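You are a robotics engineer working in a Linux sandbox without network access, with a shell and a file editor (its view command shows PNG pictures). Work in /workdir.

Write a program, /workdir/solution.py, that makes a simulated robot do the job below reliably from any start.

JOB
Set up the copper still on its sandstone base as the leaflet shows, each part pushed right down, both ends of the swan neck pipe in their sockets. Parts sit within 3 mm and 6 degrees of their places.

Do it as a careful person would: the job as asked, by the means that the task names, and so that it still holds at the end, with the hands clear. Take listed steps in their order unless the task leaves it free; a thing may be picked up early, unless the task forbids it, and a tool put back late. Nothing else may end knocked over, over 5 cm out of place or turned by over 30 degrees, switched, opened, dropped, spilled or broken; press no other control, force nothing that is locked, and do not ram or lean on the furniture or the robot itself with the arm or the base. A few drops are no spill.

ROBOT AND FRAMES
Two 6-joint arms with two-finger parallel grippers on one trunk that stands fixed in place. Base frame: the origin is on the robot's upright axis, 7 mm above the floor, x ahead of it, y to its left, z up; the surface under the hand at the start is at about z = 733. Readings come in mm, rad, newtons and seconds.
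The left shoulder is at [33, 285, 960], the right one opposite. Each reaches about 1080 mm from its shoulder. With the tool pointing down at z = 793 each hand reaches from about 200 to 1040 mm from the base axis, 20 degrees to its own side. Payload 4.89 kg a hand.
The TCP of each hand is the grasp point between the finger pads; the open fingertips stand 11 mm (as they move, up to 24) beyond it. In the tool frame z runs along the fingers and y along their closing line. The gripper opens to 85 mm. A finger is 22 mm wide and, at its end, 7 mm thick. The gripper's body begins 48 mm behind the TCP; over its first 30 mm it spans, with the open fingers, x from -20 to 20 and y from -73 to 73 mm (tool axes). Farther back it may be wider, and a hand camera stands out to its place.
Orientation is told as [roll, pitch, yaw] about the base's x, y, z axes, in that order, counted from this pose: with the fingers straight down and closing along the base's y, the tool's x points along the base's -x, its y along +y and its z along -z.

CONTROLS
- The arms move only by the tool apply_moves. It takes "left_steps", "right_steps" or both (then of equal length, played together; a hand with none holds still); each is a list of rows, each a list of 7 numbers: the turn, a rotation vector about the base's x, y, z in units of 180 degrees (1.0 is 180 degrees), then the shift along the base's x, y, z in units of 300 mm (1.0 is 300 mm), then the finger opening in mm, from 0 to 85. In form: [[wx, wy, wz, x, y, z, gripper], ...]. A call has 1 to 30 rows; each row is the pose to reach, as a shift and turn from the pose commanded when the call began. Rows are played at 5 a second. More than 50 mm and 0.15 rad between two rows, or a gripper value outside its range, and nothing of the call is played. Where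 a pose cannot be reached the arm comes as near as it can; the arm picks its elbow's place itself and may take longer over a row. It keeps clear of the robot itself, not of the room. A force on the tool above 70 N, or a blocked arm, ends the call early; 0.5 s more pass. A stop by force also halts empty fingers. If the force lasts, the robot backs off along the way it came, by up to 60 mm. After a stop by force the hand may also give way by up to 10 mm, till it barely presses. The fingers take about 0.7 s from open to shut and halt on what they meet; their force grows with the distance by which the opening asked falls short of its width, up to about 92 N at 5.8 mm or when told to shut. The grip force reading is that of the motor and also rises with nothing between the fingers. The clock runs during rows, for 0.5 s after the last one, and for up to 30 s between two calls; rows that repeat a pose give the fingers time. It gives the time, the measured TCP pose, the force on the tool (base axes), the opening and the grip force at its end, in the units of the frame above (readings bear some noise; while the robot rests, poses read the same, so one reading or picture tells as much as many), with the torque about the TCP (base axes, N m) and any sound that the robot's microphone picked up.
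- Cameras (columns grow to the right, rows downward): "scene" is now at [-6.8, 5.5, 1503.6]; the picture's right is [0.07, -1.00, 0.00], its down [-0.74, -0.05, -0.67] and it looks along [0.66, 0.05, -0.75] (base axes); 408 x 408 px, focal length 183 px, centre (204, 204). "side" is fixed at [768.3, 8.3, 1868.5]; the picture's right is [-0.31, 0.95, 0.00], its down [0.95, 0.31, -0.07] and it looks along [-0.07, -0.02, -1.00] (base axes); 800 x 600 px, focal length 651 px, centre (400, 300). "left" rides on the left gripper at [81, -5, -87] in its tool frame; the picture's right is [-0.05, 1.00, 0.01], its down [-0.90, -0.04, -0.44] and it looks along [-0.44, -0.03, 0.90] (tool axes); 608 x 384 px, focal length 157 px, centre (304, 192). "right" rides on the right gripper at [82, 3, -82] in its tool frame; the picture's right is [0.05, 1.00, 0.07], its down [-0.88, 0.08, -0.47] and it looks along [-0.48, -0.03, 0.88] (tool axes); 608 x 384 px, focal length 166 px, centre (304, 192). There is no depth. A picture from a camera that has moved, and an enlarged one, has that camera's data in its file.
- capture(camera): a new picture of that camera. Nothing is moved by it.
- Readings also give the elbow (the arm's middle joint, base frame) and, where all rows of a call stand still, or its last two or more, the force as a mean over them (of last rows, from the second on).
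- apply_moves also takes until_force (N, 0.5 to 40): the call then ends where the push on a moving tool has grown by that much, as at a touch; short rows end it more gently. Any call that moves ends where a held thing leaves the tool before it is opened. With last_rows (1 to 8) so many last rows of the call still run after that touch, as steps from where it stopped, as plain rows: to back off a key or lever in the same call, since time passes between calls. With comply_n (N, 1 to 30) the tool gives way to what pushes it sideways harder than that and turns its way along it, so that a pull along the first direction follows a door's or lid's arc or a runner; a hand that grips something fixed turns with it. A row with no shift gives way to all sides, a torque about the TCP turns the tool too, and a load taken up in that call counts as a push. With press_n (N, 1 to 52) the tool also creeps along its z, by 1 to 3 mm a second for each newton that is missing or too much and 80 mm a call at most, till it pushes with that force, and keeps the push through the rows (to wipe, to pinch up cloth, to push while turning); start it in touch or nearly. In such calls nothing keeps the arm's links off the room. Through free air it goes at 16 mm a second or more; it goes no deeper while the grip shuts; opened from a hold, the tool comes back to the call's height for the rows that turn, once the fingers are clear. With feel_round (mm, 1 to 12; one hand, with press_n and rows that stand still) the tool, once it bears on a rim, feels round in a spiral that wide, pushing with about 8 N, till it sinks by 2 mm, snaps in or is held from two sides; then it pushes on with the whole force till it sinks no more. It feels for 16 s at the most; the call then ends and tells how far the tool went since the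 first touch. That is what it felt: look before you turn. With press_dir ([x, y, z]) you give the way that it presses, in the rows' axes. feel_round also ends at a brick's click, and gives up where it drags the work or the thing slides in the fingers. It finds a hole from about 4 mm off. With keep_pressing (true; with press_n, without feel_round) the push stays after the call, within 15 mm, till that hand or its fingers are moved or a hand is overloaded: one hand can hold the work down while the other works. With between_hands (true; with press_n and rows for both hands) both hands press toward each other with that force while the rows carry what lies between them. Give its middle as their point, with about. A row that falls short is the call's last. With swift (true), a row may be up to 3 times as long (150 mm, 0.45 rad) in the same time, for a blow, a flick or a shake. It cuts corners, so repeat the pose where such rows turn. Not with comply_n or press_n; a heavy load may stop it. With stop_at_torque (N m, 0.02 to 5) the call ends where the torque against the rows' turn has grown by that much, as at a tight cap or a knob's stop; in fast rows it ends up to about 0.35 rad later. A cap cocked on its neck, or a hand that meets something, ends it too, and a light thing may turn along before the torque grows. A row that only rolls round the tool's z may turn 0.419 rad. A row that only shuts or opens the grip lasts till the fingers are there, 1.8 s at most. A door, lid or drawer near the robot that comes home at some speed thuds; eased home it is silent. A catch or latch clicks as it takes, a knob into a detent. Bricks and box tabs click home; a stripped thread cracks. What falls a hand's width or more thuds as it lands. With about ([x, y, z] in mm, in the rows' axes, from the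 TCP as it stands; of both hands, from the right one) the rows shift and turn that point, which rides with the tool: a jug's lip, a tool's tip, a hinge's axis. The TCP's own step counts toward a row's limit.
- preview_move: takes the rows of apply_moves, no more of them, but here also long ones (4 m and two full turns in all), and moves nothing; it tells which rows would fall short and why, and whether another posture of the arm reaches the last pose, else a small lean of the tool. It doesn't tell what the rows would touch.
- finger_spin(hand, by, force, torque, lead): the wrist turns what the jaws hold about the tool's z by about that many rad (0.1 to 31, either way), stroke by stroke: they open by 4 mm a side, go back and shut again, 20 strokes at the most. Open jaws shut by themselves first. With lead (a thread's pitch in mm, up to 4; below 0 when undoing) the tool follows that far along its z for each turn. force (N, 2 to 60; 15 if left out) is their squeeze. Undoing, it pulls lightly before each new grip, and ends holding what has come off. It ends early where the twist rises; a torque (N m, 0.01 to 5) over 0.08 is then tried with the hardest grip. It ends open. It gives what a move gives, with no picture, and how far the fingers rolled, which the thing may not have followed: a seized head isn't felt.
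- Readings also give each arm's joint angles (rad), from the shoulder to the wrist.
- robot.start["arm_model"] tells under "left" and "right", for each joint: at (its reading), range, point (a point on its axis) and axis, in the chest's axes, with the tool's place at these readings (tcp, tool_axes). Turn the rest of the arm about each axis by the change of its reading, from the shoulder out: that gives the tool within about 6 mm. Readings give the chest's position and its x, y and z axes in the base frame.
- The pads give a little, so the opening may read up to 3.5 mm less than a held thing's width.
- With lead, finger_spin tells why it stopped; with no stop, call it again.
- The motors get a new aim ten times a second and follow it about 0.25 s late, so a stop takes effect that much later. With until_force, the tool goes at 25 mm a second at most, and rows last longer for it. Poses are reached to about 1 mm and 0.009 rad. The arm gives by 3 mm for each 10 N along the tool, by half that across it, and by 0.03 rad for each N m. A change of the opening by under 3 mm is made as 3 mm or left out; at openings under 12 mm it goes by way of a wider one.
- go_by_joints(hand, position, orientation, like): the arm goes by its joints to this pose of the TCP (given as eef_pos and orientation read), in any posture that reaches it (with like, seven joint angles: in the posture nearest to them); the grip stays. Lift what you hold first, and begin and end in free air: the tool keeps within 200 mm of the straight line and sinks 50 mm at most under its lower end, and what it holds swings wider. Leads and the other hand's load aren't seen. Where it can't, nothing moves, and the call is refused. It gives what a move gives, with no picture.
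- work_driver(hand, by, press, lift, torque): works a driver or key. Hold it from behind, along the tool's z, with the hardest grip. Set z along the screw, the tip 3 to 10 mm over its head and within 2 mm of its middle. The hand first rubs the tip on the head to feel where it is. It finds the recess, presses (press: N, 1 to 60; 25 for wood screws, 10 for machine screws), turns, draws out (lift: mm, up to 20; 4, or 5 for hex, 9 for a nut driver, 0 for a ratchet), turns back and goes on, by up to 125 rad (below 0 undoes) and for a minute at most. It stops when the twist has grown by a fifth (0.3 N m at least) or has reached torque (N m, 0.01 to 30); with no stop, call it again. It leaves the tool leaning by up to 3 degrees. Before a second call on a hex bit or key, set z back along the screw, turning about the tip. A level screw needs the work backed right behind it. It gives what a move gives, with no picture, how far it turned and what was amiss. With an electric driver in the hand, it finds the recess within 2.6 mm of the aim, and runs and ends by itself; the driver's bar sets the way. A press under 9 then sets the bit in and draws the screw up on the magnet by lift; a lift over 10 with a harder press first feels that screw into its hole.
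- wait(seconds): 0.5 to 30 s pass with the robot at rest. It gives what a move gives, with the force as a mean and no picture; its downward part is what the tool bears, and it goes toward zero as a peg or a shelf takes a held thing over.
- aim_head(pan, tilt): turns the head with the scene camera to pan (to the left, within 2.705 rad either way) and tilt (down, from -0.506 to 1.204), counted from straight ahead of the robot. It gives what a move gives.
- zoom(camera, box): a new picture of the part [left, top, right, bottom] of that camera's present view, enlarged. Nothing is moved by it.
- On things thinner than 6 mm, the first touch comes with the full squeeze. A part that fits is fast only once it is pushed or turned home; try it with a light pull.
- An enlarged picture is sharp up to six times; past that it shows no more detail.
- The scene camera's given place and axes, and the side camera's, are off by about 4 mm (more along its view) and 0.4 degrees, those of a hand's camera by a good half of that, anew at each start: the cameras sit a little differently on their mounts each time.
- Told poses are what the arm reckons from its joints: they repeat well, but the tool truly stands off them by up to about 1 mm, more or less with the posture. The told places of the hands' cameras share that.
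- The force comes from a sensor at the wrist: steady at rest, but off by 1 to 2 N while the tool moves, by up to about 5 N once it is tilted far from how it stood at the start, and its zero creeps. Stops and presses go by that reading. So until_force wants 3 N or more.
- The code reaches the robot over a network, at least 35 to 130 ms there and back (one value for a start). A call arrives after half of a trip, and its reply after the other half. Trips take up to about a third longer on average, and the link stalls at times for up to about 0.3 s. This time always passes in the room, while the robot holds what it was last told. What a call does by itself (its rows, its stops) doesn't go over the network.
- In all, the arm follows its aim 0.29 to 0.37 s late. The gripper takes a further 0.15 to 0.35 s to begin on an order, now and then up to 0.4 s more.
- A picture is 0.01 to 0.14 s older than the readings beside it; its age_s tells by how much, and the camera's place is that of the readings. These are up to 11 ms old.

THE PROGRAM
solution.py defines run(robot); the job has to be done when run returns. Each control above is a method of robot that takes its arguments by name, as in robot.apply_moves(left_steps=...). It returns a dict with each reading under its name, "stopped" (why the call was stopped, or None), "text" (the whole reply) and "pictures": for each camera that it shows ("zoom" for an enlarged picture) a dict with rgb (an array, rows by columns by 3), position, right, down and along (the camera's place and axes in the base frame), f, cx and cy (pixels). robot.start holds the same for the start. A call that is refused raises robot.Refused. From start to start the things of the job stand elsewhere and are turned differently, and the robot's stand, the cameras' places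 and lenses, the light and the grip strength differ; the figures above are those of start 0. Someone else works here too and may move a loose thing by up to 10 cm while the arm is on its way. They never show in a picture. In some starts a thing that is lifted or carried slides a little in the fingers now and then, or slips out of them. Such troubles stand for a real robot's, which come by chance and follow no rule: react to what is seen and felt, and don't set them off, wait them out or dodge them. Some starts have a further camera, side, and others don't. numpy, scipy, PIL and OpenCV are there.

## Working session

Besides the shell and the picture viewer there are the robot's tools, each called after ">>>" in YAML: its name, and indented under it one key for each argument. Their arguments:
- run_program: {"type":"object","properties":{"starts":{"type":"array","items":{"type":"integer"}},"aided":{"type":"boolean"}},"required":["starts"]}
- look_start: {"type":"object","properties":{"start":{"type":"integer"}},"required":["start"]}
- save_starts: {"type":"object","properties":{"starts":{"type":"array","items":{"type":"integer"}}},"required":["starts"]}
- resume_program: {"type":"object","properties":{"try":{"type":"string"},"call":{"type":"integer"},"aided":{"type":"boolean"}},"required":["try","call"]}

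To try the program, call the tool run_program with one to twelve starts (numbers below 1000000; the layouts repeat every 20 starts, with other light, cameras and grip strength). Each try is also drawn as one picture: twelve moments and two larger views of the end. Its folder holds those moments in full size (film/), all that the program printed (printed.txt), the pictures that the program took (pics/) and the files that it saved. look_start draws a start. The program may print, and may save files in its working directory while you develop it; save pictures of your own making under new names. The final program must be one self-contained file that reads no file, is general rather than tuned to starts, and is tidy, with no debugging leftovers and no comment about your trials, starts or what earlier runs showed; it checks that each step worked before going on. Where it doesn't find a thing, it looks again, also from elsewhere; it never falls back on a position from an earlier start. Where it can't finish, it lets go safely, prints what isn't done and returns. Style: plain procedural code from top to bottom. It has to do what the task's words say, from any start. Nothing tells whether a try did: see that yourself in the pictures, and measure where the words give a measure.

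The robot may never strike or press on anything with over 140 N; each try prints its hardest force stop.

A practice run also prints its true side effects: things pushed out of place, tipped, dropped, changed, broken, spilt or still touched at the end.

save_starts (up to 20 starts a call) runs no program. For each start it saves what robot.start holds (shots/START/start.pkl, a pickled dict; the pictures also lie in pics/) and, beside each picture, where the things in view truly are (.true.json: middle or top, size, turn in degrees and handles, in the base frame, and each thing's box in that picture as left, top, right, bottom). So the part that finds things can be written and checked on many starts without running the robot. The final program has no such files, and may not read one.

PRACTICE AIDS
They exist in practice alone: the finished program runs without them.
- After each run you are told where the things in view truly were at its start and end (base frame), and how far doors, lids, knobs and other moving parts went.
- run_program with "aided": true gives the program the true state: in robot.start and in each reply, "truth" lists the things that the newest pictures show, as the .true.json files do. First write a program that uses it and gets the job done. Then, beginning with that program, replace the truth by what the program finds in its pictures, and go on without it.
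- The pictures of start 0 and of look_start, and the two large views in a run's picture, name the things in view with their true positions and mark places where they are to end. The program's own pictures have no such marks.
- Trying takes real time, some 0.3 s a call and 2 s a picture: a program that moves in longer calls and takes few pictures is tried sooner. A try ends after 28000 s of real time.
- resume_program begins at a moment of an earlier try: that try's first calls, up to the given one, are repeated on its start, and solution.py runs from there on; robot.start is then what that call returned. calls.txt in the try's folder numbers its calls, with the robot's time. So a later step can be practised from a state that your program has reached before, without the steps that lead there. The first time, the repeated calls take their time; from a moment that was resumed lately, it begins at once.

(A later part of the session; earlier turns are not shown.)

View /tmp/a.png

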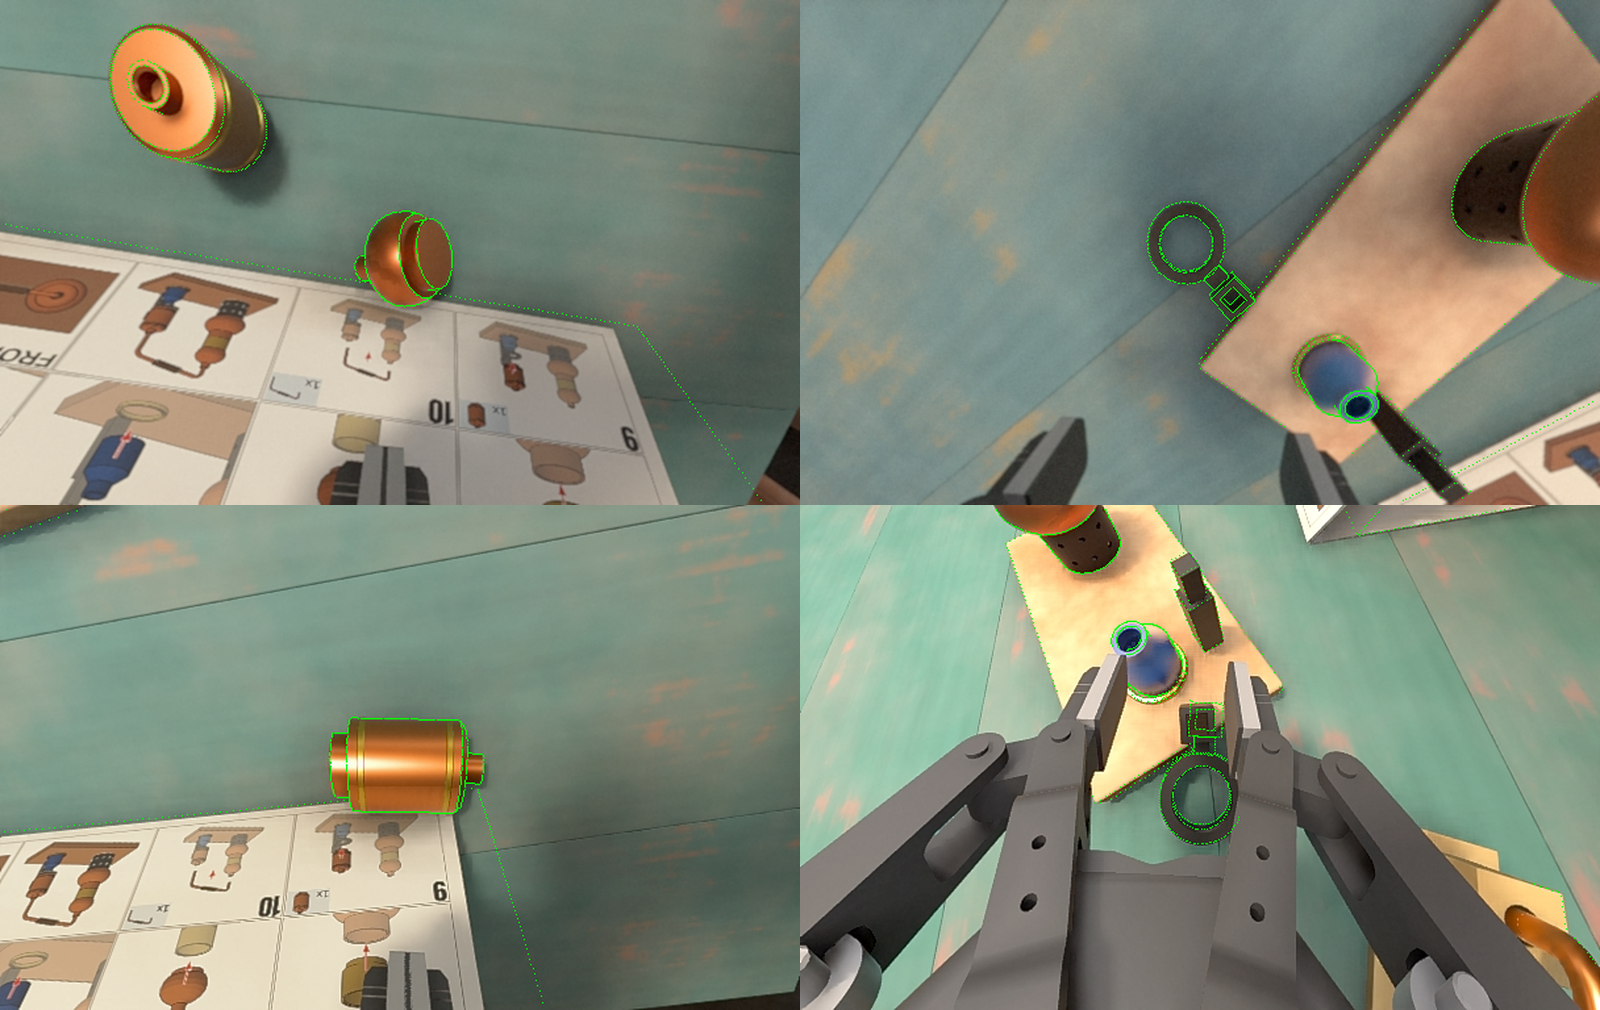

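```bash
cd /workdir && ls && cat build.sh && wc -l src/*.py && cat src/i_job.py
```

```text
at.py
ba.py
build.sh
cmp.py
col.pkl
col.py
col2.py
dev.py
ends.py
ends.txt
ev.py
ev2.py
ev3.py
ev4.py
ex1.py
ex10.py
ex2.py
ex3.py
ex4.py
ex5.py
ex6.py
ex7.py
ex8.py
ex9.py
exb.sh
hook.py
lg.py
lib0.py
m_base.py
m_parts.py
m_pipe.py
models_dev.py
mont.py
pics
pv.py
q.py
q2.py
q3.py
rect.py
runs
shots
solution.py
src
src_v2
src_v3
src_v4
src_v5
src_v6
start0
sub.py
t1.py
t10.py
t11.py
t12.py
t13.py
t14.py
t15.py
t16.py
t17.py
t18.py
t19.py
t2.py
t20.py
t21.py
t22.py
t23.py
t24.py
t3.py
t4.py
t5.py
t6.py
t7.py
t8.py
t9.py
tr.py
truths.py
#!/bin/bash
cd /workdir; cat src/*.py > solution.py; [ "$1" = final ] || cat hook.py >> solution.py; python3 -c "exec(open('solution.py').read())"
   80 src/a_head.py
   66 src/b_mesh.py
   70 src/c_shapes.py
  110 src/d_fit.py
  175 src/e_find.py
  117 src/f_room.py
   83 src/g_move.py
  343 src/h_look.py
  584 src/i_job.py
 1628 total


# ---------------------------------------------------------------- choosing a grip

HOVER = 90

# The sides from which the parts that aren't round may be taken: a cost, the tool's yaw, and how much higher it grips.
SIDES = {"pipe": [(0, 0, 0), (0, np.pi, 0)],
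         "bracket": [(0, 0, 0), (3, np.pi, 0), (15, np.pi / 2, 5), (15, -np.pi / 2, 5), (25, 0, -12), (25, np.pi, -12)]}


def seat_of(job, name):
    """Where a part is to end: in the mouths that take it, as near to its place on the base as their play allows."""
    place, things = place_of(job, name), job["things"]
    mouths = [apply(things[host][0], job["scale"] * np.array(point)) for host, point in PARTS[name]["mouths"].items()]
    x, y, _ = mouths[-1] - mouths[0]
    yaw = np.arctan2(y, x) if len(mouths) > 1 else yaw_of(place)
    off = (np.mean(mouths, axis=0) - place[:3, 3]) * [1, 1, 0]
    return make_pose(place[:3, 3] + unit(off) * max(np.linalg.norm(off) - 0.5 * is_round(name), 0), yaw)


def off_place(job, name, pose):
    """How far, sideways, the middle of a part at this pose is from where it belongs on the base."""
    middle = [0, 0, extent(SHAPES[name])[0][2] * job["scale"]]
    return (apply(pose, middle) - place_of(job, name)[:3, 3]) * [1, 1, 0]


def pipe_sleeve(job):
    """The pose of the pipe's sleeve in the pipe's frame, with x along it."""
    return nudge(np.eye(4), [0, 0, 82.6 * job["scale"]], [0, 0.127, 0])


def places_in_seat(job, hand, name):
    """The poses in which a part may be put in, each with its cost."""
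    return [(0, nudge(seat_of(job, name), about=[0, 0, spin])) for spin in (SPINS if is_round(name) else [0])]


def places_aside(job, hand, name):
    """The poses in which a part may be set down, each with its cost: upright, lying more handily, or as it hangs."""
    spots = np.array([(x, y * hand["side"], job["table"]) for x in range(420, 761, 30) for y in range(-150, 451, 30)])
    free = obstacles(job, name).query(spots)[0]
    spot = spots[np.argmin(np.linalg.norm(spots - middle_of(job, name), axis=1) - 8 * np.minimum(free, 130))]
    tilts, lying = ((0, 17, -17), 90) if is_round(name) else ((0, -45, -65), 195)
    places = [(abs(tilt) / 2, pose) for tilt in tilts for pose in lying_poses(job, name, spot, tilt)]
    if name == "pipe":
        places = [(0, in_holder(job))]
    elif tilt_of(job["things"][name][0]) > 1:
        places += [(70 + 30 * pose[0, 2], pose) for pose in lying_poses(job, name, spot, lying)]
    if hand["holds"]:
        hanging = raised(tool_pose(spot, 0), 35) @ hand["load"]
        places.append((200, raised(hanging, max(3 - over_table(job, name, hanging), 0))))
    return places


def places_between(job, hand, name):
    """The poses in which a hand may hold the pipe out, with its top leaning toward the other hand."""
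    middle = [480, 0, job["table"] + 330]
    leaning = [nudge(make_pose(middle, yaw), about=[hand["side"] * np.pi / 4, 0, 0]) for yaw in (0, 0.4, -0.4)]
    return [(cost, nudge(pose, about=[0, 0, spin]) @ np.linalg.inv(pipe_sleeve(job)))
            for cost, pose in zip((0, 2, 2), leaning) for spin in (0, np.pi)]


def top_grips(job, name):
    """Yields the ways to hold a part by its sides: a cost, the tool's pose in the part's frame, and the width held."""
    tips, width = PARTS[name]["tips"] * job["scale"], PARTS[name]["width"] * job["scale"]
    tilt = tilt_of(job["things"][name][0])
    leans = sorted((lean for lean in np.arange(-2.5, 2.6, 0.25) if abs(lean) <= 0.75 + tilt), key=abs)
    for extra, overlap in [(0, 9), (30, 3.5)] if tilt > 0.45 else [(0, 9)]:
        for lean in leans:
            for cost, spin, higher in SIDES.get(name, [(0, 0, 0)]):
                pivot = tool_pose([0, 0, tips + higher + 9 * abs(np.cos(lean)) + 11 * abs(np.sin(lean))], spin)
                pivot = nudge(pivot, about=[0, lean, 0])
                yield cost + extra, nudge(pivot, [0, 0, overlap - finger_reach(width)]), width


def cross_grips(job, name):
    """Like top_grips, for the pipe when it lies flat: across its tube, leaving the sleeve free."""
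    width = 8.8 * job["scale"]
    for lean, overlap in ((0, 6), (0.25, 3.4), (-0.25, 3.4)):
        for along in (43, -43):
            for roll, spin in ((0.5, 0), (0.5, 1), (-0.5, 0), (-0.5, 1)):
                pivot = nudge(pipe_sleeve(job), [along, 0, 0], [roll * np.pi, 0, 0])
                pivot = nudge(nudge(pivot, about=[0, 0, spin * np.pi]), about=[0, lean, 0])
                yield 20 * abs(lean), nudge(pivot, [0, 0, overlap * job["scale"] - finger_reach(width)]), width


def peek_pose(name, tool):
    """A pose above and beside this one, from which the camera sees past the held part to its seat."""
    lean = tool[2, 0]
    shift = (60 + 150 * lean, 35, 75) if name == "pipe" else (45 + 60 * lean, 0, PARTS[name]["depth"] + 55)
    return make_pose(turn([0, 0, yaw_of(tool)]) @ shift) @ tool


def effort(job, room, hand, tool, above, opening):
    """What it costs a hand to come to a tool pose by way of the pose above."""
    lean = np.pi - tilt_of(tool)
    cost = 5 * lean + max(strain(hand, tool), strain(hand, above)) if lean < 1.2 else np.inf
    if cost < np.inf:
        cost += crowding(job, room, hand, tool, min(opening, 85))
        cost += 0.25 * abs(posture(hand, tool)[1] - posture(hand, hand["aim"])[1])
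        cost += 10 * sum(alike(tool, other) or alike(above, other) for other in hand["failed"])
    return cost


def best_place(job, room, hand, name, load, width, places):
    """The least cost of bringing a part so held to one of the places, and that place's number."""
    tools = [(cost, pose @ np.linalg.inv(load)) for cost, pose in places]
    costs = [cost + effort(job, room, hand, tool, peek_pose(name, tool), width + 14) for cost, tool in tools]
    return min(costs), int(np.argmin(costs))


def best_grip(job, name, grips_for, places_for):
    """The easiest way for a free hand to take a part and bring it to a place: hand, tool pose, load and width."""
    pose, room = job["things"][name][0], obstacles(job, name)
    spins = [0] if not is_round(name) else SPINS if abs(pose[2, 2]) > 0.9 else SPINS[abs(np.sin(SPINS)) < 0.3]
    least, best = np.inf, None
    for hand in job["hands"].values():
        places = places_for(job, hand, name)
        for extra, grip, width in [] if hand["holds"] else grips_for(job, name):
            tools = [nudge(pose, about=[0, 0, spin]) @ grip for spin in spins]
            costs = [effort(job, room, hand, tool, raised(tool, HOVER), width + 20) + distance(hand["aim"], tool) / 600
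                     for tool in tools]
            cost, load = extra + min(costs), np.linalg.inv(grip)
            if cost < least:
                cost += best_place(job, room, hand, name, load, width, places)[0]
            if cost < least:
                least, best = cost, (hand, tools[np.argmin(costs)], load, width)
    if best is None:
        raise RuntimeError(f"no hand can take the {name} where it is to go")
    return best


def choose_place(job, hand, places_for):
    """The number of the easiest place for the held part."""
    name = hand["holds"]
    places = places_for(job, hand, name)
    cost, number = best_place(job, obstacles(job, name), hand, name, hand["load"], hand["held_width"], places)
    if cost == np.inf:
        raise RuntimeError(f"the {name} can't be put down as it is held")
    return number


# ---------------------------------------------------------------- taking and letting go

def marker_of(job, name):
    """The thing by which a part is found."""
    return "holder" if name == "pipe" and job["pipe in holder"] else name


def forget(job, name):
    """Notes that a thing is not where it was thought to be."""
    job["empty"].append(middle_of(job, name))
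    del job["things"][name]


def look_before_taking(job, hand, name):
    """Finds a part and its neighbours anew from above. Tells whether the part is there."""
    name = marker_of(job, name)
    view = look(job, hand, spots_of(job, name), 125)
    if not refind(job, view, name, 150):
        forget(job, name)
        return False
    for other in list(job["things"]):
        loose = other not in (name, "leaflet", "pipe", *job["seated"])
        if loose and in_picture(view, project(view, spots_of(job, other))).mean() > 0.8:
            refind(job, view, other, 0, SURE)
    job["empty"].clear()
    return True


def look_afresh(job, name):
    """Has the nearest hand that can look at a part do so. Forgets where the part was unless that shows it."""
    middle = middle_of(job, marker_of(job, name))
    for hand in sorted(job["hands"].values(), key=lambda hand: -hand["side"] * middle[1]):
        tool = viewpoint(job, hand, middle, 150)
        if tool is not None:
            make_way(job, hand)
            travel(job, hand, tool)
            look_before_taking(job, hand, name)
            return
    forget(job, marker_of(job, name))


def look_between_fingers(job, hand, name):
    """Checks that a part is just where the open fingers expect it and, if it has fallen, the way up it seemed."""
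    view = covered(job, look(job, hand, spots_of(job, name), 15), name)
    view, freedom = (without_still(job, view), ANY_POSE) if name in job["fallen"] else (view, CLOSE_UP)
    shape, scale = SHAPES[name], job["scale"]
    score, pose, size = track(view, shape, job["things"][name][0], scale, freedom, 2)
    middle = extent(shape)[0] * scale
    rivals = [[pose]]
    if name in job["fallen"]:
        rivals += [[nudge(nudge(pose, middle, [np.pi, 0, 0]), -middle)], resting_poses(job, name, apply(pose, middle))]
    rival = best_of(search(view, shape, poses, scale, 24, 1.5, freedom) for poses in rivals)
    if score < max(FAINT, rival[0] - 0.1):
        if rival[0] > LIKELY:
            put(job, name, rival[1])
        raise RuntimeError(f"the {name} is not between the fingers")
    job["things"][name] = (pose, size)


def back_off(job, hand):
    """Draws the open fingers back along their length and then upward."""
    back = nudge(hand["aim"], [0, 0, -36])
    go(job, hand, line(hand["aim"], back, 12) + line(back, raised(back, 25)))


def close_on(job, hand, name, load, width):
    """Shuts the fingers and checks that they hold the part. The hand's load is the part's pose in the tool frame."""
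    set_fingers(job, hand, 0)
    if not max(width - 6, 3) < hand["width"] < width + 3:
        hand["failed"].append(hand["aim"])
        set_fingers(job, hand, min(width + 20, 85))
        back_off(job, hand)
        raise RuntimeError(f"the fingers didn't close on the {name}")
    hand.update(holds=name, load=load, held_width=width, misses=0)


def take(job, name, grips_for, places_for):
    """Picks a part up so that it can go to one of its places. Gives the hand that holds it."""
    hand, grip, load, width = best_grip(job, name, grips_for, places_for)
    for _ in range(4):
        make_way(job, hand)
        hand["opening"] = min(width + 20, 85)
        travel(job, hand, raised(grip, HOVER))
        if not look_before_taking(job, hand, name):
            hand["failed"].append(grip)
            raise RuntimeError(f"the {name} is not where it was")
        hand, grip, load, width = best_grip(job, name, grips_for, places_for)
        if sideways(hand["aim"], grip) < 40:
            break
    else:
        raise RuntimeError(f"the {name} doesn't stay in one place")
    come_down(job, hand, at_height(grip, max(spots_of(job, name)[:, 2].max() + 24, grip[2, 3] + 20)))
    if lower(job, hand, grip[2, 3], 8, 4) and hand["tool"][2, 3] > grip[2, 3] + 3:
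        hand["failed"].append(grip)
        raise RuntimeError(f"the fingers met something on their way down to the {name}")
    look_between_fingers(job, hand, name)
    higher = (job["things"][name][0] - hand["tool"] @ load)[2, 3]
    if higher > 2:
        ease(job, hand, raised(hand["aim"], higher))
    load[[0, 2], 3] = (np.linalg.inv(hand["tool"]) @ job["things"][name][0])[[0, 2], 3]
    close_on(job, hand, name, load, width)
    job["pipe in holder"] &= name != "pipe"
    ease(job, hand, raised(hand["aim"], 24))
    return hand


def release(job, hand):
    name = hand["holds"]
    job["things"][name] = (hand["tool"] @ hand["load"], job["things"][name][1])
    job["fallen"].add(name)
    hand["holds"] = None
    set_fingers(job, hand, hand["held_width"] + 14)
    back_off(job, hand)


def hand_over(job, giver):
    """Passes the pipe to the other hand, which takes it by its sleeve. Gives that hand."""
    make_way(job, giver)
    place = places_between(job, giver, "pipe")[choose_place(job, giver, places_between)][1]
    travel(job, giver, place @ np.linalg.inv(giver["load"]))
    check_load(job, giver, look(job, giver, held_spots(job, giver), 20))
    taker, grip, load, width = best_grip(job, "pipe", top_grips, places_in_seat)
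    taker["opening"] = width + 20
    travel(job, taker, nudge(grip, [0, 0, -HOVER]))
    ease(job, taker, grip)
    close_on(job, taker, "pipe", load, width)
    release(job, giver)
    make_way(job, taker)
    return taker


# ---------------------------------------------------------------- checking

def held_spots(job, hand):
    return apply(hand["tool"] @ hand["load"], SHAPES[hand["holds"]]["spots"] * job["scale"])


def held_across(hand):
    return abs(hand["load"][2, 1]) > 0.7


def between_pads(job, hand, pose):
    """Whether the held part, at this pose, would reach in between the finger pads."""
    x, _, z = apply(np.linalg.inv(hand["tool"]) @ pose, SHAPES[hand["holds"]]["spots"] * job["scale"]).T
    return ((abs(x) < 11) & (abs(finger_reach(hand["width"]) - 20 - z) < 20)).any()


def check_load(job, hand, view, pipe_freedom=ROLLED_IN_HAND):
    """Finds how the part now lies in the fingers, in which it may have slid, swung and rolled."""
    name, tool = hand["holds"], hand["tool"]
    shape, size, pose = SHAPES[name], job["things"][name][1], tool @ hand["load"]
    edge_on = name == "pipe" and not held_across(hand)
    views = paired(job, hand, view, pose) if edge_on else [view]
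    freedom = IN_HAND if edge_on and len(views) == 1 else ASKEW_IN_HAND
    near = IN_HAND if name != "pipe" else pipe_freedom if len(views) > 1 else freedom
    slid = kept = track(views[0], shape, pose, size, near, len(views), tool)
    rounds = [(each, [0, 0.42, 0], (0, 20), 14) for each in views]
    rounds += [(each, 0.3 * hand["load"][:3, 0], (0,), 10) for each in views[1:]]
    for each, most, depths, span in rounds + [(views[-1], [0, 0.12, 0], (0,), 6)]:
        poses = [nudge(tool, [0, 0, depth], share * np.array(most)) @ np.linalg.inv(tool) @ slid[1]
                 for depth in depths for share in np.linspace(-1, 1, 13)]
        found = search(each, shape, poses, size, span, span / 12, freedom, tool)
        if found[0] > slid[0] and between_pads(job, hand, found[1]):
            slid = found
    score, pose, _ = slid if slid[0] > kept[0] + 0.06 / max(hand["misses"], 1) else kept
    if score < FAINT:
        raise RuntimeError(f"the {name} doesn't show in the fingers")
    hand["load"], job["things"][name] = np.linalg.inv(tool) @ pose, (pose, size)


def check_base(job, hand):
    """Finds the base anew, and what the hand holds. Gives the view."""
    points = np.r_[spots_of(job, "base"), held_spots(job, hand)] if hand["holds"] else spots_of(job, "base")
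    for margin, span, least in ((20, 0, LIKELY), (130, 150, DIM)):
        view = look(job, hand, points, margin)
        if hand["holds"]:
            check_load(job, hand, view)
        if refind(job, view, "base", span, least):
            return view
    raise RuntimeError("the base is not where it was")


def base_has_moved(job, hand):
    """Finds the base anew, and tells whether it has gone further than a part that is pushed in may drag it."""
    before = job["things"]["base"][0]
    found = refind(job, look(job, hand, spots_of(job, "base"), 40), "base", 150)
    return not found or distance(before, job["things"]["base"][0]) > 7


def check_seated(job, hand, view, name):
    """Whether a part is in its seat, as far as a hand's view shows. Notes that, and just where it is."""
    shape, seat, scale = SHAPES[name], seat_of(job, name), job["scale"]
    view, pose = covered(job, view, name), at_height(job["things"][name][0], seat[2, 3])
    if name in job["seated"] and bare_share(view, shape, pose, scale) < 0.25:
        return True
    view = paired(job, hand, view, pose)[0] if name == "pipe" else view
    score, pose, _ = best_of([track(view, shape, pose, scale, IN_SEAT, 1.5),
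                              search(view, shape, [pose, seat], scale, 5, 1, IN_SEAT)])
    if score > FAINT and distance(pose, seat) < 4 and tilt_of(pose) < 0.09:
        job["things"][name] = (pose, scale)
        job["seated"].add(name)
    else:
        job["seated"].discard(name)
    return name in job["seated"]


def still_seated(job, hand, name):
    """Goes to look whether a part that was put in is still in its seat. Tells None if the hand can't get there."""
    tool = viewpoint(job, hand, middle_of(job, name), 120)
    if tool is None:
        return None
    travel(job, hand, tool)
    check_base(job, hand)
    return check_seated(job, hand, look(job, hand, spots_of(job, name), 20), name)


def inspect(job, hand):
    """Looks at the topmost part on each side of the still, and on down as long as they are out of their seats."""
    for stack in (("dome", "column", "pot", "stove", "burner"), ("cooler", "bracket", "flask")):
        for name in stack:
            if name in job["seated"] and still_seated(job, hand, name):
                break


def check_placed(job, hand, name):
    """Checks that a part that was let go is in its seat and near its place, and with the pipe the two that it joins."""
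    if not check_seated(job, hand, look(job, hand, spots_of(job, name), 20), name):
        raise RuntimeError(f"the {name} doesn't sit right")
    joined = list(PARTS[name]["mouths"]) if name == "pipe" else []
    for other in joined:
        still_seated(job, hand, other)
        job["seated"].add(other)
    off, worst = max((np.linalg.norm(off_place(job, each, job["things"][each][0])), each) for each in [name] + joined)
    if off > (2.5 if job["attempts"][name] <= 5 else 3):
        job["seated"].discard(name)
        raise RuntimeError(f"the {worst} sits {off:.1f} mm off its place")


# ---------------------------------------------------------------- putting a part in

def descend(job, hand, goal, height):
    """Comes down to this height over goal: by touch from where the fingers could hit the part if it slipped out."""
    name = hand["holds"]
    safe = (2 * extent(SHAPES[name])[1][2] - PARTS[name]["tips"]) * job["scale"] + 10
    come_down(job, hand, raised(goal, max(safe, height + 5)))
    if lower(job, hand, goal[2, 3] + height, 8, 4):
        raise RuntimeError(f"the {name} slipped out or met something on its way down")


def push_home(job, hand, goal):
    """Lowers the held part gently, feels its way in, and then pushes it. Gives how far it stays over its goal."""
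    name, height, seat = hand["holds"], goal[2, 3], goal @ hand["load"]
    for force in (4, 6, 9):
        lower(job, hand, height - 4 - force, force, 1.5)
        if hand["tool"][2, 3] < height + 2:
            break
    else:
        feel_in(job, hand)
    for force in (15, 30) if hand["tool"][2, 3] < height + PARTS[name]["depth"] - 3 else ():
        if not lower(job, hand, height - 6 - 0.6 * force, force, 2):
            # Either the fingers have slid down the part, or nothing bears it.
            ease(job, hand, at_height(hand["aim"], hand["tool"][2, 3]))
            check_load(job, hand, look(job, hand, held_spots(job, hand), 15), FIRM_IN_HAND)
            if (hand["tool"] @ hand["load"])[2, 3] < seat[2, 3] - 5:
                raise RuntimeError(f"the {name} met nothing in its seat")
        if hand["tool"][2, 3] < height + 1.5:
            break
    return hand["tool"][2, 3] - height


def centre(job, hand, aimed):
    """Slides the held part within the play of its seat, and of those below it, to its place.

    Of the way that the hand had to feel from the pose aimed at, half is put down to how the part lies in the fingers.
    """
    name, base = hand["holds"], job["things"]["base"][0]
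    pose = make_pose((aimed - hand["tool"])[:3, 3] * [0.5, 0.5, 0]) @ hand["tool"] @ hand["load"]
    shift = TOWARD_POST.get(name, 0) * base[:3, 1] - off_place(job, name, pose)
    twist = wrap(yaw_of(base) - yaw_of(pose)) * (name == "pipe")
    goal = make_pose(shift) @ nudge(pose, about=[0, 0, twist]) @ np.linalg.inv(pose) @ hand["aim"]
    if name == "pipe" or (is_round(name) and np.linalg.norm(shift) > 0.5):
        ease(job, hand, raised(goal, 0.3), 0.7)


def insert(job, hand):
    """Brings the held part to its seat and pushes it right down."""
    name = hand["holds"]
    entry = PARTS[name]["depth"] * job["scale"] + 12
    number = choose_place(job, hand, places_in_seat)

    def goal():
        return places_in_seat(job, hand, name)[number][1] @ np.linalg.inv(hand["load"])

    travel(job, hand, peek_pose(name, goal()))
    view = check_base(job, hand)
    for host in PARTS[name]["mouths"]:
        if host != "base" and not check_seated(job, hand, view, host):
            raise RuntimeError(f"the {host} doesn't show in its seat")
    descend(job, hand, goal(), entry)
    check_load(job, hand, look(job, hand, held_spots(job, hand), 15), FIRM_IN_HAND)
    ease(job, hand, raised(goal(), entry - 6))
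    aimed = goal()
    high = push_home(job, hand, aimed)
    if high > 2.8 or base_has_moved(job, hand):
        ease(job, hand, raised(hand["aim"], entry), 5)
        raise RuntimeError(f"the {name} stops {high:.0f} mm short of its seat" if high > 2.8 else "the base has moved")
    centre(job, hand, aimed)


def set_down(job, hand):
    """Sets the held part down on a free spot of the table, or the pipe in its holder."""
    name = hand["holds"]
    cost, place = places_aside(job, hand, name)[choose_place(job, hand, places_aside)]
    travel(job, hand, raised(place, HOVER) @ np.linalg.inv(hand["load"]))
    try:
        check_load(job, hand, look(job, hand, held_spots(job, hand), 15))
    except RuntimeError as trouble:
        print(f"Trouble: {trouble}.")
    goal = place @ np.linalg.inv(hand["load"])
    come_down(job, hand, raised(goal, HOVER))
    if not lower(job, hand, goal[2, 3] + 25, 8, 4):
        if name == "pipe" and cost == 0:
            job["pipe in holder"] = push_home(job, hand, goal) < 4
        else:
            lower(job, hand, goal[2, 3] - 20, 5, 3)
    release(job, hand)


# ---------------------------------------------------------------- the job

def loaded_hand(job):
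    """The hand that still has a part between its fingers, if any. After a slip, the still is looked over."""
    for hand in job["hands"].values():
        name = hand["holds"]
        if name:
            set_fingers(job, hand, 0)
            if hand["width"] > 3:
                return hand
            hand["holds"], seat = None, place_of(job, name)
            job["fallen"].add(name)
            job["things"][name] = (seat, job["scale"])
            if sideways(hand["tool"] @ hand["load"], seat) > 20:
                del job["things"][name]
            make_way(job, hand)
            inspect(job, hand)
    return None


def can_take(job, name, grips_for, places_for):
    try:
        return bool(best_grip(job, name, grips_for, places_for))
    except RuntimeError:
        return False


def make_room(job, name, grips_for, places_for):
    """If a part lies too close to another for the fingers, sets that one aside."""
    others = set(PARTS) & set(job["things"]) - {name, "pipe", *job["seated"]}
    near = sorted((np.linalg.norm(middle_of(job, other) - middle_of(job, name)), other) for other in others)
    if near and near[0][0] < 130 and not can_take(job, name, grips_for, places_for):
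        set_down(job, take(job, near[0][1], top_grips, places_aside))


def fetch(job, name):
    """Takes a part from wherever it now is, and first stands it on a free spot if need be. Gives the hand."""
    if marker_of(job, name) in job["things"] and job["attempts"][name] > 2:
        look_afresh(job, name)
    if marker_of(job, name) not in job["things"]:
        find_lost(job, marker_of(job, name))
    if name == "pipe" and tilt_of(job["things"][name][0]) > 0.8:
        make_room(job, name, cross_grips, places_between)
        return take(job, name, cross_grips, places_between)
    for _ in range(3):
        if name == "pipe" or tilt_of(job["things"][name][0]) < 0.45 and can_take(job, name, top_grips, places_in_seat):
            break
        make_room(job, name, top_grips, places_aside)
        set_down(job, take(job, name, top_grips, places_aside))
    return take(job, name, top_grips, places_in_seat)


def install(job, name):
    """One attempt to put a part in its seat. After several in vain, the arms begin afresh."""
    hand = loaded_hand(job)
    if job["attempts"][name] % 4 == 0:
        make_way(job, None)
    if hand and (hand["holds"] != name or hand["misses"] >= 3):
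        set_down(job, hand)
    if not hand or not hand["holds"]:
        hand = fetch(job, name)
    hand["misses"] += 1
    if held_across(hand):
        hand = hand_over(job, hand)
    insert(job, hand)
    release(job, hand)
    check_placed(job, hand, name)


def assemble(job):
    """Puts in the first part that is missing, again and again."""
    while job["seated"] != set(PARTS):
        name = next(name for name in PARTS if name not in job["seated"])
        job["attempts"][name] += 1
        if job["attempts"][name] > 12:
            raise RuntimeError(f"the {name} won't go in")
        try:
            install(job, name)
        except RuntimeError as trouble:
            print(f"Trouble: {trouble}.")


def clear_hands(job):
    hand = loaded_hand(job)
    if hand:
        set_down(job, hand)
    make_way(job, None)


def begin(robot):
    """All that the program knows, in one dict; things maps a name to a pose and a scale."""
    job = {"robot": robot, "hands": {"left": {"side": 1}, "right": {"side": -1}}, "things": {}, "seated": set(),
           "fallen": set(), "table": 740.0, "scale": 1.0, "pipe in holder": True, "empty": [],
           "attempts": dict.fromkeys(PARTS, 0)}
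    note(job, robot.start)
    for name, hand in job["hands"].items():
        lens = make_view(robot.start["pictures"][name])
        hand.update(name=name, aim=hand["tool"], opening=85, holds=None, failed=[], lens=lens,
                    mount=np.linalg.inv(hand["tool"]) @ lens["pose"])
    robot.aim_head(pan=0.0, tilt=0.82)
    job["head"] = make_view(robot.capture(camera="scene")["pictures"]["scene"])
    return job


def run(robot):
    job = begin(robot)
    for stages in ((learn_scene, assemble), (clear_hands,)):
        try:
            for stage in stages:
                stage(job)
        except (RuntimeError, robot.Refused) as trouble:
            print(f"Stopped: {trouble}.")
    missing = [name for name in PARTS if name not in job["seated"]]
    print("Not done: " + ", ".join(missing) if missing else "The still is set up.")
```

```bash
cd /workdir && cat src/f_room.py src/g_move.py; cat t24.py
```

```text
# ---------------------------------------------------------------- reach and room

def finger_reach(opening):
    """How far the fingertips stand beyond the TCP."""
    return 24.5 - 13.5 * (max(opening, 0) / 85) ** 2.4


def shoulder_of(hand):
    return np.array([60.0, 420.0 * hand["side"], 960.0])


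def posture(hand, tool):
    """At a tool pose: how far the arm is stretched, its wrist's roll, and balls (x, y, z, radius) along its links."""
    shoulder, flange = shoulder_of(hand), apply(tool, [0, 0, -242])
    x, y, _ = flange - shoulder
    heading = np.arctan2(y, x) + hand["side"] * np.arcsin(134 / max(np.hypot(x, y), 134))
    left = np.array([-np.sin(heading), np.cos(heading), 0.0])
    outward, link = hand["side"] * left, unit(np.cross(tool[:3, 2], left))
    wrist = flange - 100 * link + 127 * outward
    stretch, way = np.linalg.norm(wrist - shoulder), unit(wrist - shoulder)
    along = min((425 ** 2 - 392 ** 2 + stretch ** 2) / (2 * stretch), 425)
    elbow = shoulder + along * way + np.sqrt(425 ** 2 - along ** 2) * np.cross(way, left)
    links = [(shoulder - 138 * outward, elbow - 138 * outward, 62, 7), (elbow, wrist, 50, 9),
             (wrist + 30 * outward, wrist - 127 * outward, 45, 5), (flange - 130 * link, flange, 43, 5)]
    balls = np.concatenate([np.linspace([*a, radius], [*b, radius], count) for a, b, radius, count in links])
    return stretch, np.arctan2(-link @ tool[:3, 1], -link @ tool[:3, 0]), balls


def strain(hand, tool):
    """Zero where the arm is at ease at a tool pose, growing toward its limits, and infinite past them."""
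    stretch, roll, _ = posture(hand, tool)
    if not 190 < stretch < 808 or abs(roll) > 2.93:
        return np.inf
    return (max(stretch - 750, 280 - stretch, 0) / 45) ** 2 + (max(abs(roll) - 2.3, 0) / 0.6) ** 2


def robot_balls(hand, tool, opening):
    """Balls that fill the fingers, the gripper, its camera and the arm."""
    tip, pad, knuckle = finger_reach(opening), opening / 2, 19 + 0.42 * opening
    finger = np.array([(x, pad + 4, tip - z, 4.5) for x in (-7, 0, 7) for z in (4.5, 13, 22)]
                      + [(0, pad + 7, tip - 33, 11), (0, pad + 12, tip - 47, 16), (0, knuckle, -58, 20),
                         (0, knuckle, -80, 21), (0, 14, -70, 22)])
    body = [(0, 0, -110, 45), (0, 0, -150, 45), (0, 0, -195, 45), (86, 0, -98, 33), (58, 0, -120, 28)]
    balls = np.r_[finger, finger * [1, -1, 1, 1], body]
    return np.r_[np.c_[apply(tool, balls[:, :3]), balls[:, 3]], posture(hand, tool)[2]]


def spots_of(job, name):
    pose, scale = job["things"][name]
    return apply(pose, SHAPES[name]["spots"] * scale)


def obstacles(job, without):
    return cKDTree(np.concatenate([np.zeros((1, 3))] + [spots_of(job, n) for n in job["things"] if n != without]))


def gaps(job, room, balls):
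    """The room between each ball and the nearest obstacle or the table."""
    nearest = room.query(balls[:, :3], distance_upper_bound=140)[0]
    return np.minimum(nearest, balls[:, 2] - job["table"]) - balls[:, 3]


def crowding(job, room, hand, tool, opening):
    """Near zero where the arm can come straight down to a tool pose with room to spare, infinite where it can't."""
    balls = robot_balls(hand, tool, opening)
    free = np.min([gaps(job, room, balls + [0, 0, height, 0]) for height in (0, 25, 60)], axis=0)
    if (free < 0.15 * balls[:, 3]).any():
        return np.inf
    return (np.exp(-free / (3 + 0.3 * balls[:, 3])) * np.minimum(balls[:, 3] / 5, 4)).sum()


def clear_height(job, room, hand, tool):
    """The lowest height of the TCP, from that of the tool pose up, at which the arm and its load are well clear."""
    balls = robot_balls(hand, tool, max(hand["width"], hand["opening"]))
    if hand["holds"]:
        load = apply(tool @ hand["load"], SHAPES[hand["holds"]]["spots"][::10] * job["scale"])
        balls = np.r_[balls, np.c_[load, np.full(len(load), 3)]]
    for lift in range(300, -1, -15):
        if gaps(job, room, balls + [0, 0, lift, 0]).min() < 26:
            return tool[2, 3] + lift + 15
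    return tool[2, 3]


def line(start, goal, step=45, spin=0.0, timing=1.0):
    """Poses that lead straight from start to goal. Of the turn, spin is made about the upright; timing delays it."""
    rest = turn_between(start, make_pose([0, 0, 0], -spin) @ goal)
    fine = np.linspace(0, 1, 400)
    gone, turned = (fine, fine ** timing) if timing >= 1 else (fine ** (1 / timing), fine)
    rows = np.cumsum(np.maximum(np.diff(gone, prepend=0) * (distance(start, goal) + 1e-6) / step,
                                np.diff(turned, prepend=0) * (abs(spin) + np.linalg.norm(rest)) / 0.14))
    poses = []
    for mark in np.linspace(0, rows[-1], int(np.ceil(rows[-1])) + 1)[1:]:
        share = np.interp(mark, rows, turned)
        pose = make_pose(start[:3, 3] + np.interp(mark, rows, gone) * (goal - start)[:3, 3], share * spin)
        pose[:3, :3] = pose[:3, :3] @ turn(share * rest) @ start[:3, :3]
        poses.append(pose)
    return poses


def route(job, hand, goal):
    """Poses that lead over all obstacles to goal, or as low over it as is clear, turning as the wrist allows."""
    start = hand["aim"]
    spin = wrap(yaw_of(goal) - yaw_of(start))
    spin += 2 * np.pi * round((posture(hand, goal)[1] - posture(hand, start)[1] - spin) / (2 * np.pi))
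    upright = tool_pose((start + goal)[:3, 3] / 2, yaw_of(start) + spin / 2)
    ways = [line(start, goal, 45, spin, timing) for timing in (1, 4, 0.25)]
    ways.append(line(start, upright, 45, spin / 2) + line(upright, goal, 45, spin / 2))
    way = [start] + min(ways, key=lambda poses: max(790, *(posture(hand, pose)[0] for pose in poses)))
    room = obstacles(job, hand["holds"])
    heights = np.array([clear_height(job, room, hand, pose) for pose in way])
    end = at_height(goal, heights[-1])
    heights = np.max([heights, np.r_[heights[1:], 0], np.r_[0, heights[:-1]]], axis=0)
    heights = np.minimum(np.maximum.accumulate(heights), np.maximum.accumulate(heights[::-1])[::-1])
    corners = [start] + [at_height(pose, height) for pose, height in zip(way, heights)] + [end]
    return [pose for a, b in zip(corners, corners[1:]) if not np.allclose(a, b) for pose in line(a, b, 49)] or [end]


# ---------------------------------------------------------------- moving

def note(job, reply):
    """Takes over the readings of a reply."""
    for name, hand in job["hands"].items():
        about = Rotation.from_euler("xyz", reply[name + "_orientation"]).as_rotvec()
        hand["tool"] = nudge(np.eye(4), reply[name + "_eef_pos"], about) @ tool_pose([0, 0, 0], 0)
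        hand["width"], hand["force"] = reply[name + "_width"], reply[name + "_force"]


def play(job, hand, poses, **options):
    """Plays poses as rows, counted from the hand's aim (the pose last commanded). Tells why it stopped, if it did."""
    for first in range(0, len(poses), 22):
        start, batch = hand["aim"], poses[first:first + 22]
        rows = [[*turn_between(start, pose) / np.pi, *(pose - start)[:3, 3] / 300, hand["opening"]] for pose in batch]
        reply = job["robot"].apply_moves(**{hand["name"] + "_steps": np.array(rows).tolist()}, **options)
        note(job, reply)
        hand["aim"] = batch[-1]
        if reply["stopped"]:
            return reply["stopped"]
    return None


def go(job, hand, poses):
    """Moves through free air and checks that the hand got there."""
    stopped = play(job, hand, poses)
    error = np.linalg.inv(hand["aim"]) @ hand["tool"]
    off = np.linalg.norm(error[:3, 3])
    share = 1.0 if stopped or off > 2 else 0.4
    hand["aim"] = nudge(hand["aim"], share * error[:3, 3], share * turn_between(np.eye(4), error))
    if stopped:
        raise RuntimeError(stopped)
    if off > 10 or np.linalg.norm(turn_between(np.eye(4), error)) > 0.1:
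        hand["failed"].append(poses[-1])
        raise RuntimeError(f"the {hand['name']} hand fell short")


def travel(job, hand, goal):
    go(job, hand, route(job, hand, goal))


def ease(job, hand, goal, step=12):
    go(job, hand, line(hand["aim"], goal, step))


def come_down(job, hand, goal):
    """Goes to a pose in a tight place, from straight above."""
    way = route(job, hand, goal)
    go(job, hand, way + line(way[-1], goal, 22))


def lower(job, hand, height, force, step):
    """Goes straight down until the TCP is at height or meets that force. Tells whether it met it."""
    stopped = play(job, hand, line(hand["aim"], at_height(hand["aim"], height), step), until_force=force)
    if stopped:
        hand["aim"] = at_height(hand["aim"], hand["tool"][2, 3])
    return bool(stopped)


def feel_in(job, hand):
    """Has a part that bears on a rim feel round for its way in."""
    play(job, hand, [hand["aim"]] * 2, press_n=10, press_dir=[0, 0, -1], feel_round=5)
    hand["aim"] = hand["tool"]


def set_fingers(job, hand, opening):
    hand["opening"] = opening
    play(job, hand, [hand["aim"]] * 3)


def park(job, hand):
    """Takes a hand out of the other's way and out of the head's view."""
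    goal = tool_pose([440, 560 * hand["side"], 1120], 0)
    if distance(hand["aim"], goal) > 10:
        travel(job, hand, goal)


def make_way(job, hand):
    for other in job["hands"].values():
        if other is not hand:
            park(job, other)
from lg import *
import collections
ims=[]
for run,k in (('041_start9',-1),('041_start10',-1),('041_start11',-1),('041_start12',None)):
    S=pickle.load(open(f'runs/{run}/states.pkl','rb'))
    t,name,job=S[k] if k else [s for s in S if s[1]=='bracket'][5]
    pose,room=job['things'][name][0],obstacles(job,name);print(run,name,middle_of(job,name).round(),pose[:3,2],round(over_table(job,name,pose),1))
    spins=[0] if not is_round(name) else SPINS[abs(np.sin(SPINS)) < 0.3]
    names=[n for n in job['things'] if n!=name];trees={n:cKDTree(spots_of(job,n)) for n in names}
    for hand in job['hands'].values():
        out=[]
        for extra,grip,width in top_grips(job,name):
          for spin in spins:
            tool=nudge(pose,about=[0,0,spin])@grip
            if np.pi-tilt_of(tool)<1.2 and max(strain(hand,tool),strain(hand,raised(tool,HOVER)))<np.inf:
                b=robot_balls(hand,tool,min(width+20,85));G=np.array([gaps(job,room,b+[0,0,h,0])-.15*b[:,3] for h in(0,25,60)]);g=G.min(0);i=g.argmin()
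                d={n:tr.query(b[i,:3]+[0,0,(0,25,60)[G[:,i].argmin()]])[0] for n,tr in trees.items()};d['table']=b[i,2]-job['table']
                out.append((round(float(g.min()),1),int(i),min(d,key=d.get),extra,round(np.degrees(np.pi-tilt_of(tool)))))
        print('  ',hand['name'],sorted(out)[::-1][:4])
    e=[e for e in load(run) if e['t']<=t and e['tag']=='look_before_taking'][-1];ims.append(show(e))
mont(ims,2,'/tmp/a.png',800)
```

```bash
cd /workdir && ./build.sh && python3 t24.py; awk 'length>120{print FILENAME": "FNR": "length}' src/*.py
```

```text
041_start9 dome [890. 357. 769.] [ 0.25 -0.79 -0.56] -0.0
   left [(-1.3, 17, 'leaflet', 30, 22), (-1.3, 3, 'leaflet', 30, 22), (-1.8, 24, 'leaflet', 30, 13), (-1.8, 10, 'leaflet', 30, 13)]
   right []
041_start10 bracket [620.  18. 762.] [0.02 0.   1.  ] 0.0
   left [(-1.0, 20, 'base', 3, 42), (-1.0, 0, 'base', 0, 42), (-2.2, 20, 'base', 15, 43), (-2.2, 20, 'base', 3, 13)]
   right [(-1.0, 20, 'base', 3, 42), (-1.0, 0, 'base', 0, 42), (-2.2, 20, 'base', 15, 43), (-2.2, 20, 'base', 3, 13)]
041_start11 cooler [838. 322. 772.] [ 0.07  1.   -0.  ] -0.0
   left [(-2.8, 17, 'leaflet', 30, 18), (-2.8, 3, 'leaflet', 30, 18), (-3.0, 17, 'leaflet', 30, 16), (-3.0, 3, 'leaflet', 30, 16)]
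   right []
041_start12 bracket [ 840. -186.  753.] [-0.09  0.26 -0.96] 0.0
   left [(-17.5, 10, 'flask', 45, 44), (-20.0, 11, 'flask', 15, 44), (-28.9, 49, 'dome', 45, 31), (-32.7, 49, 'dome', 15, 31)]
   right [(-2.4, 14, 'base', 55, 51), (-2.7, 15, 'base', 25, 65), (-3.3, 14, 'base', 55, 65), (-4.0, 14, 'base', 25, 51)]
```

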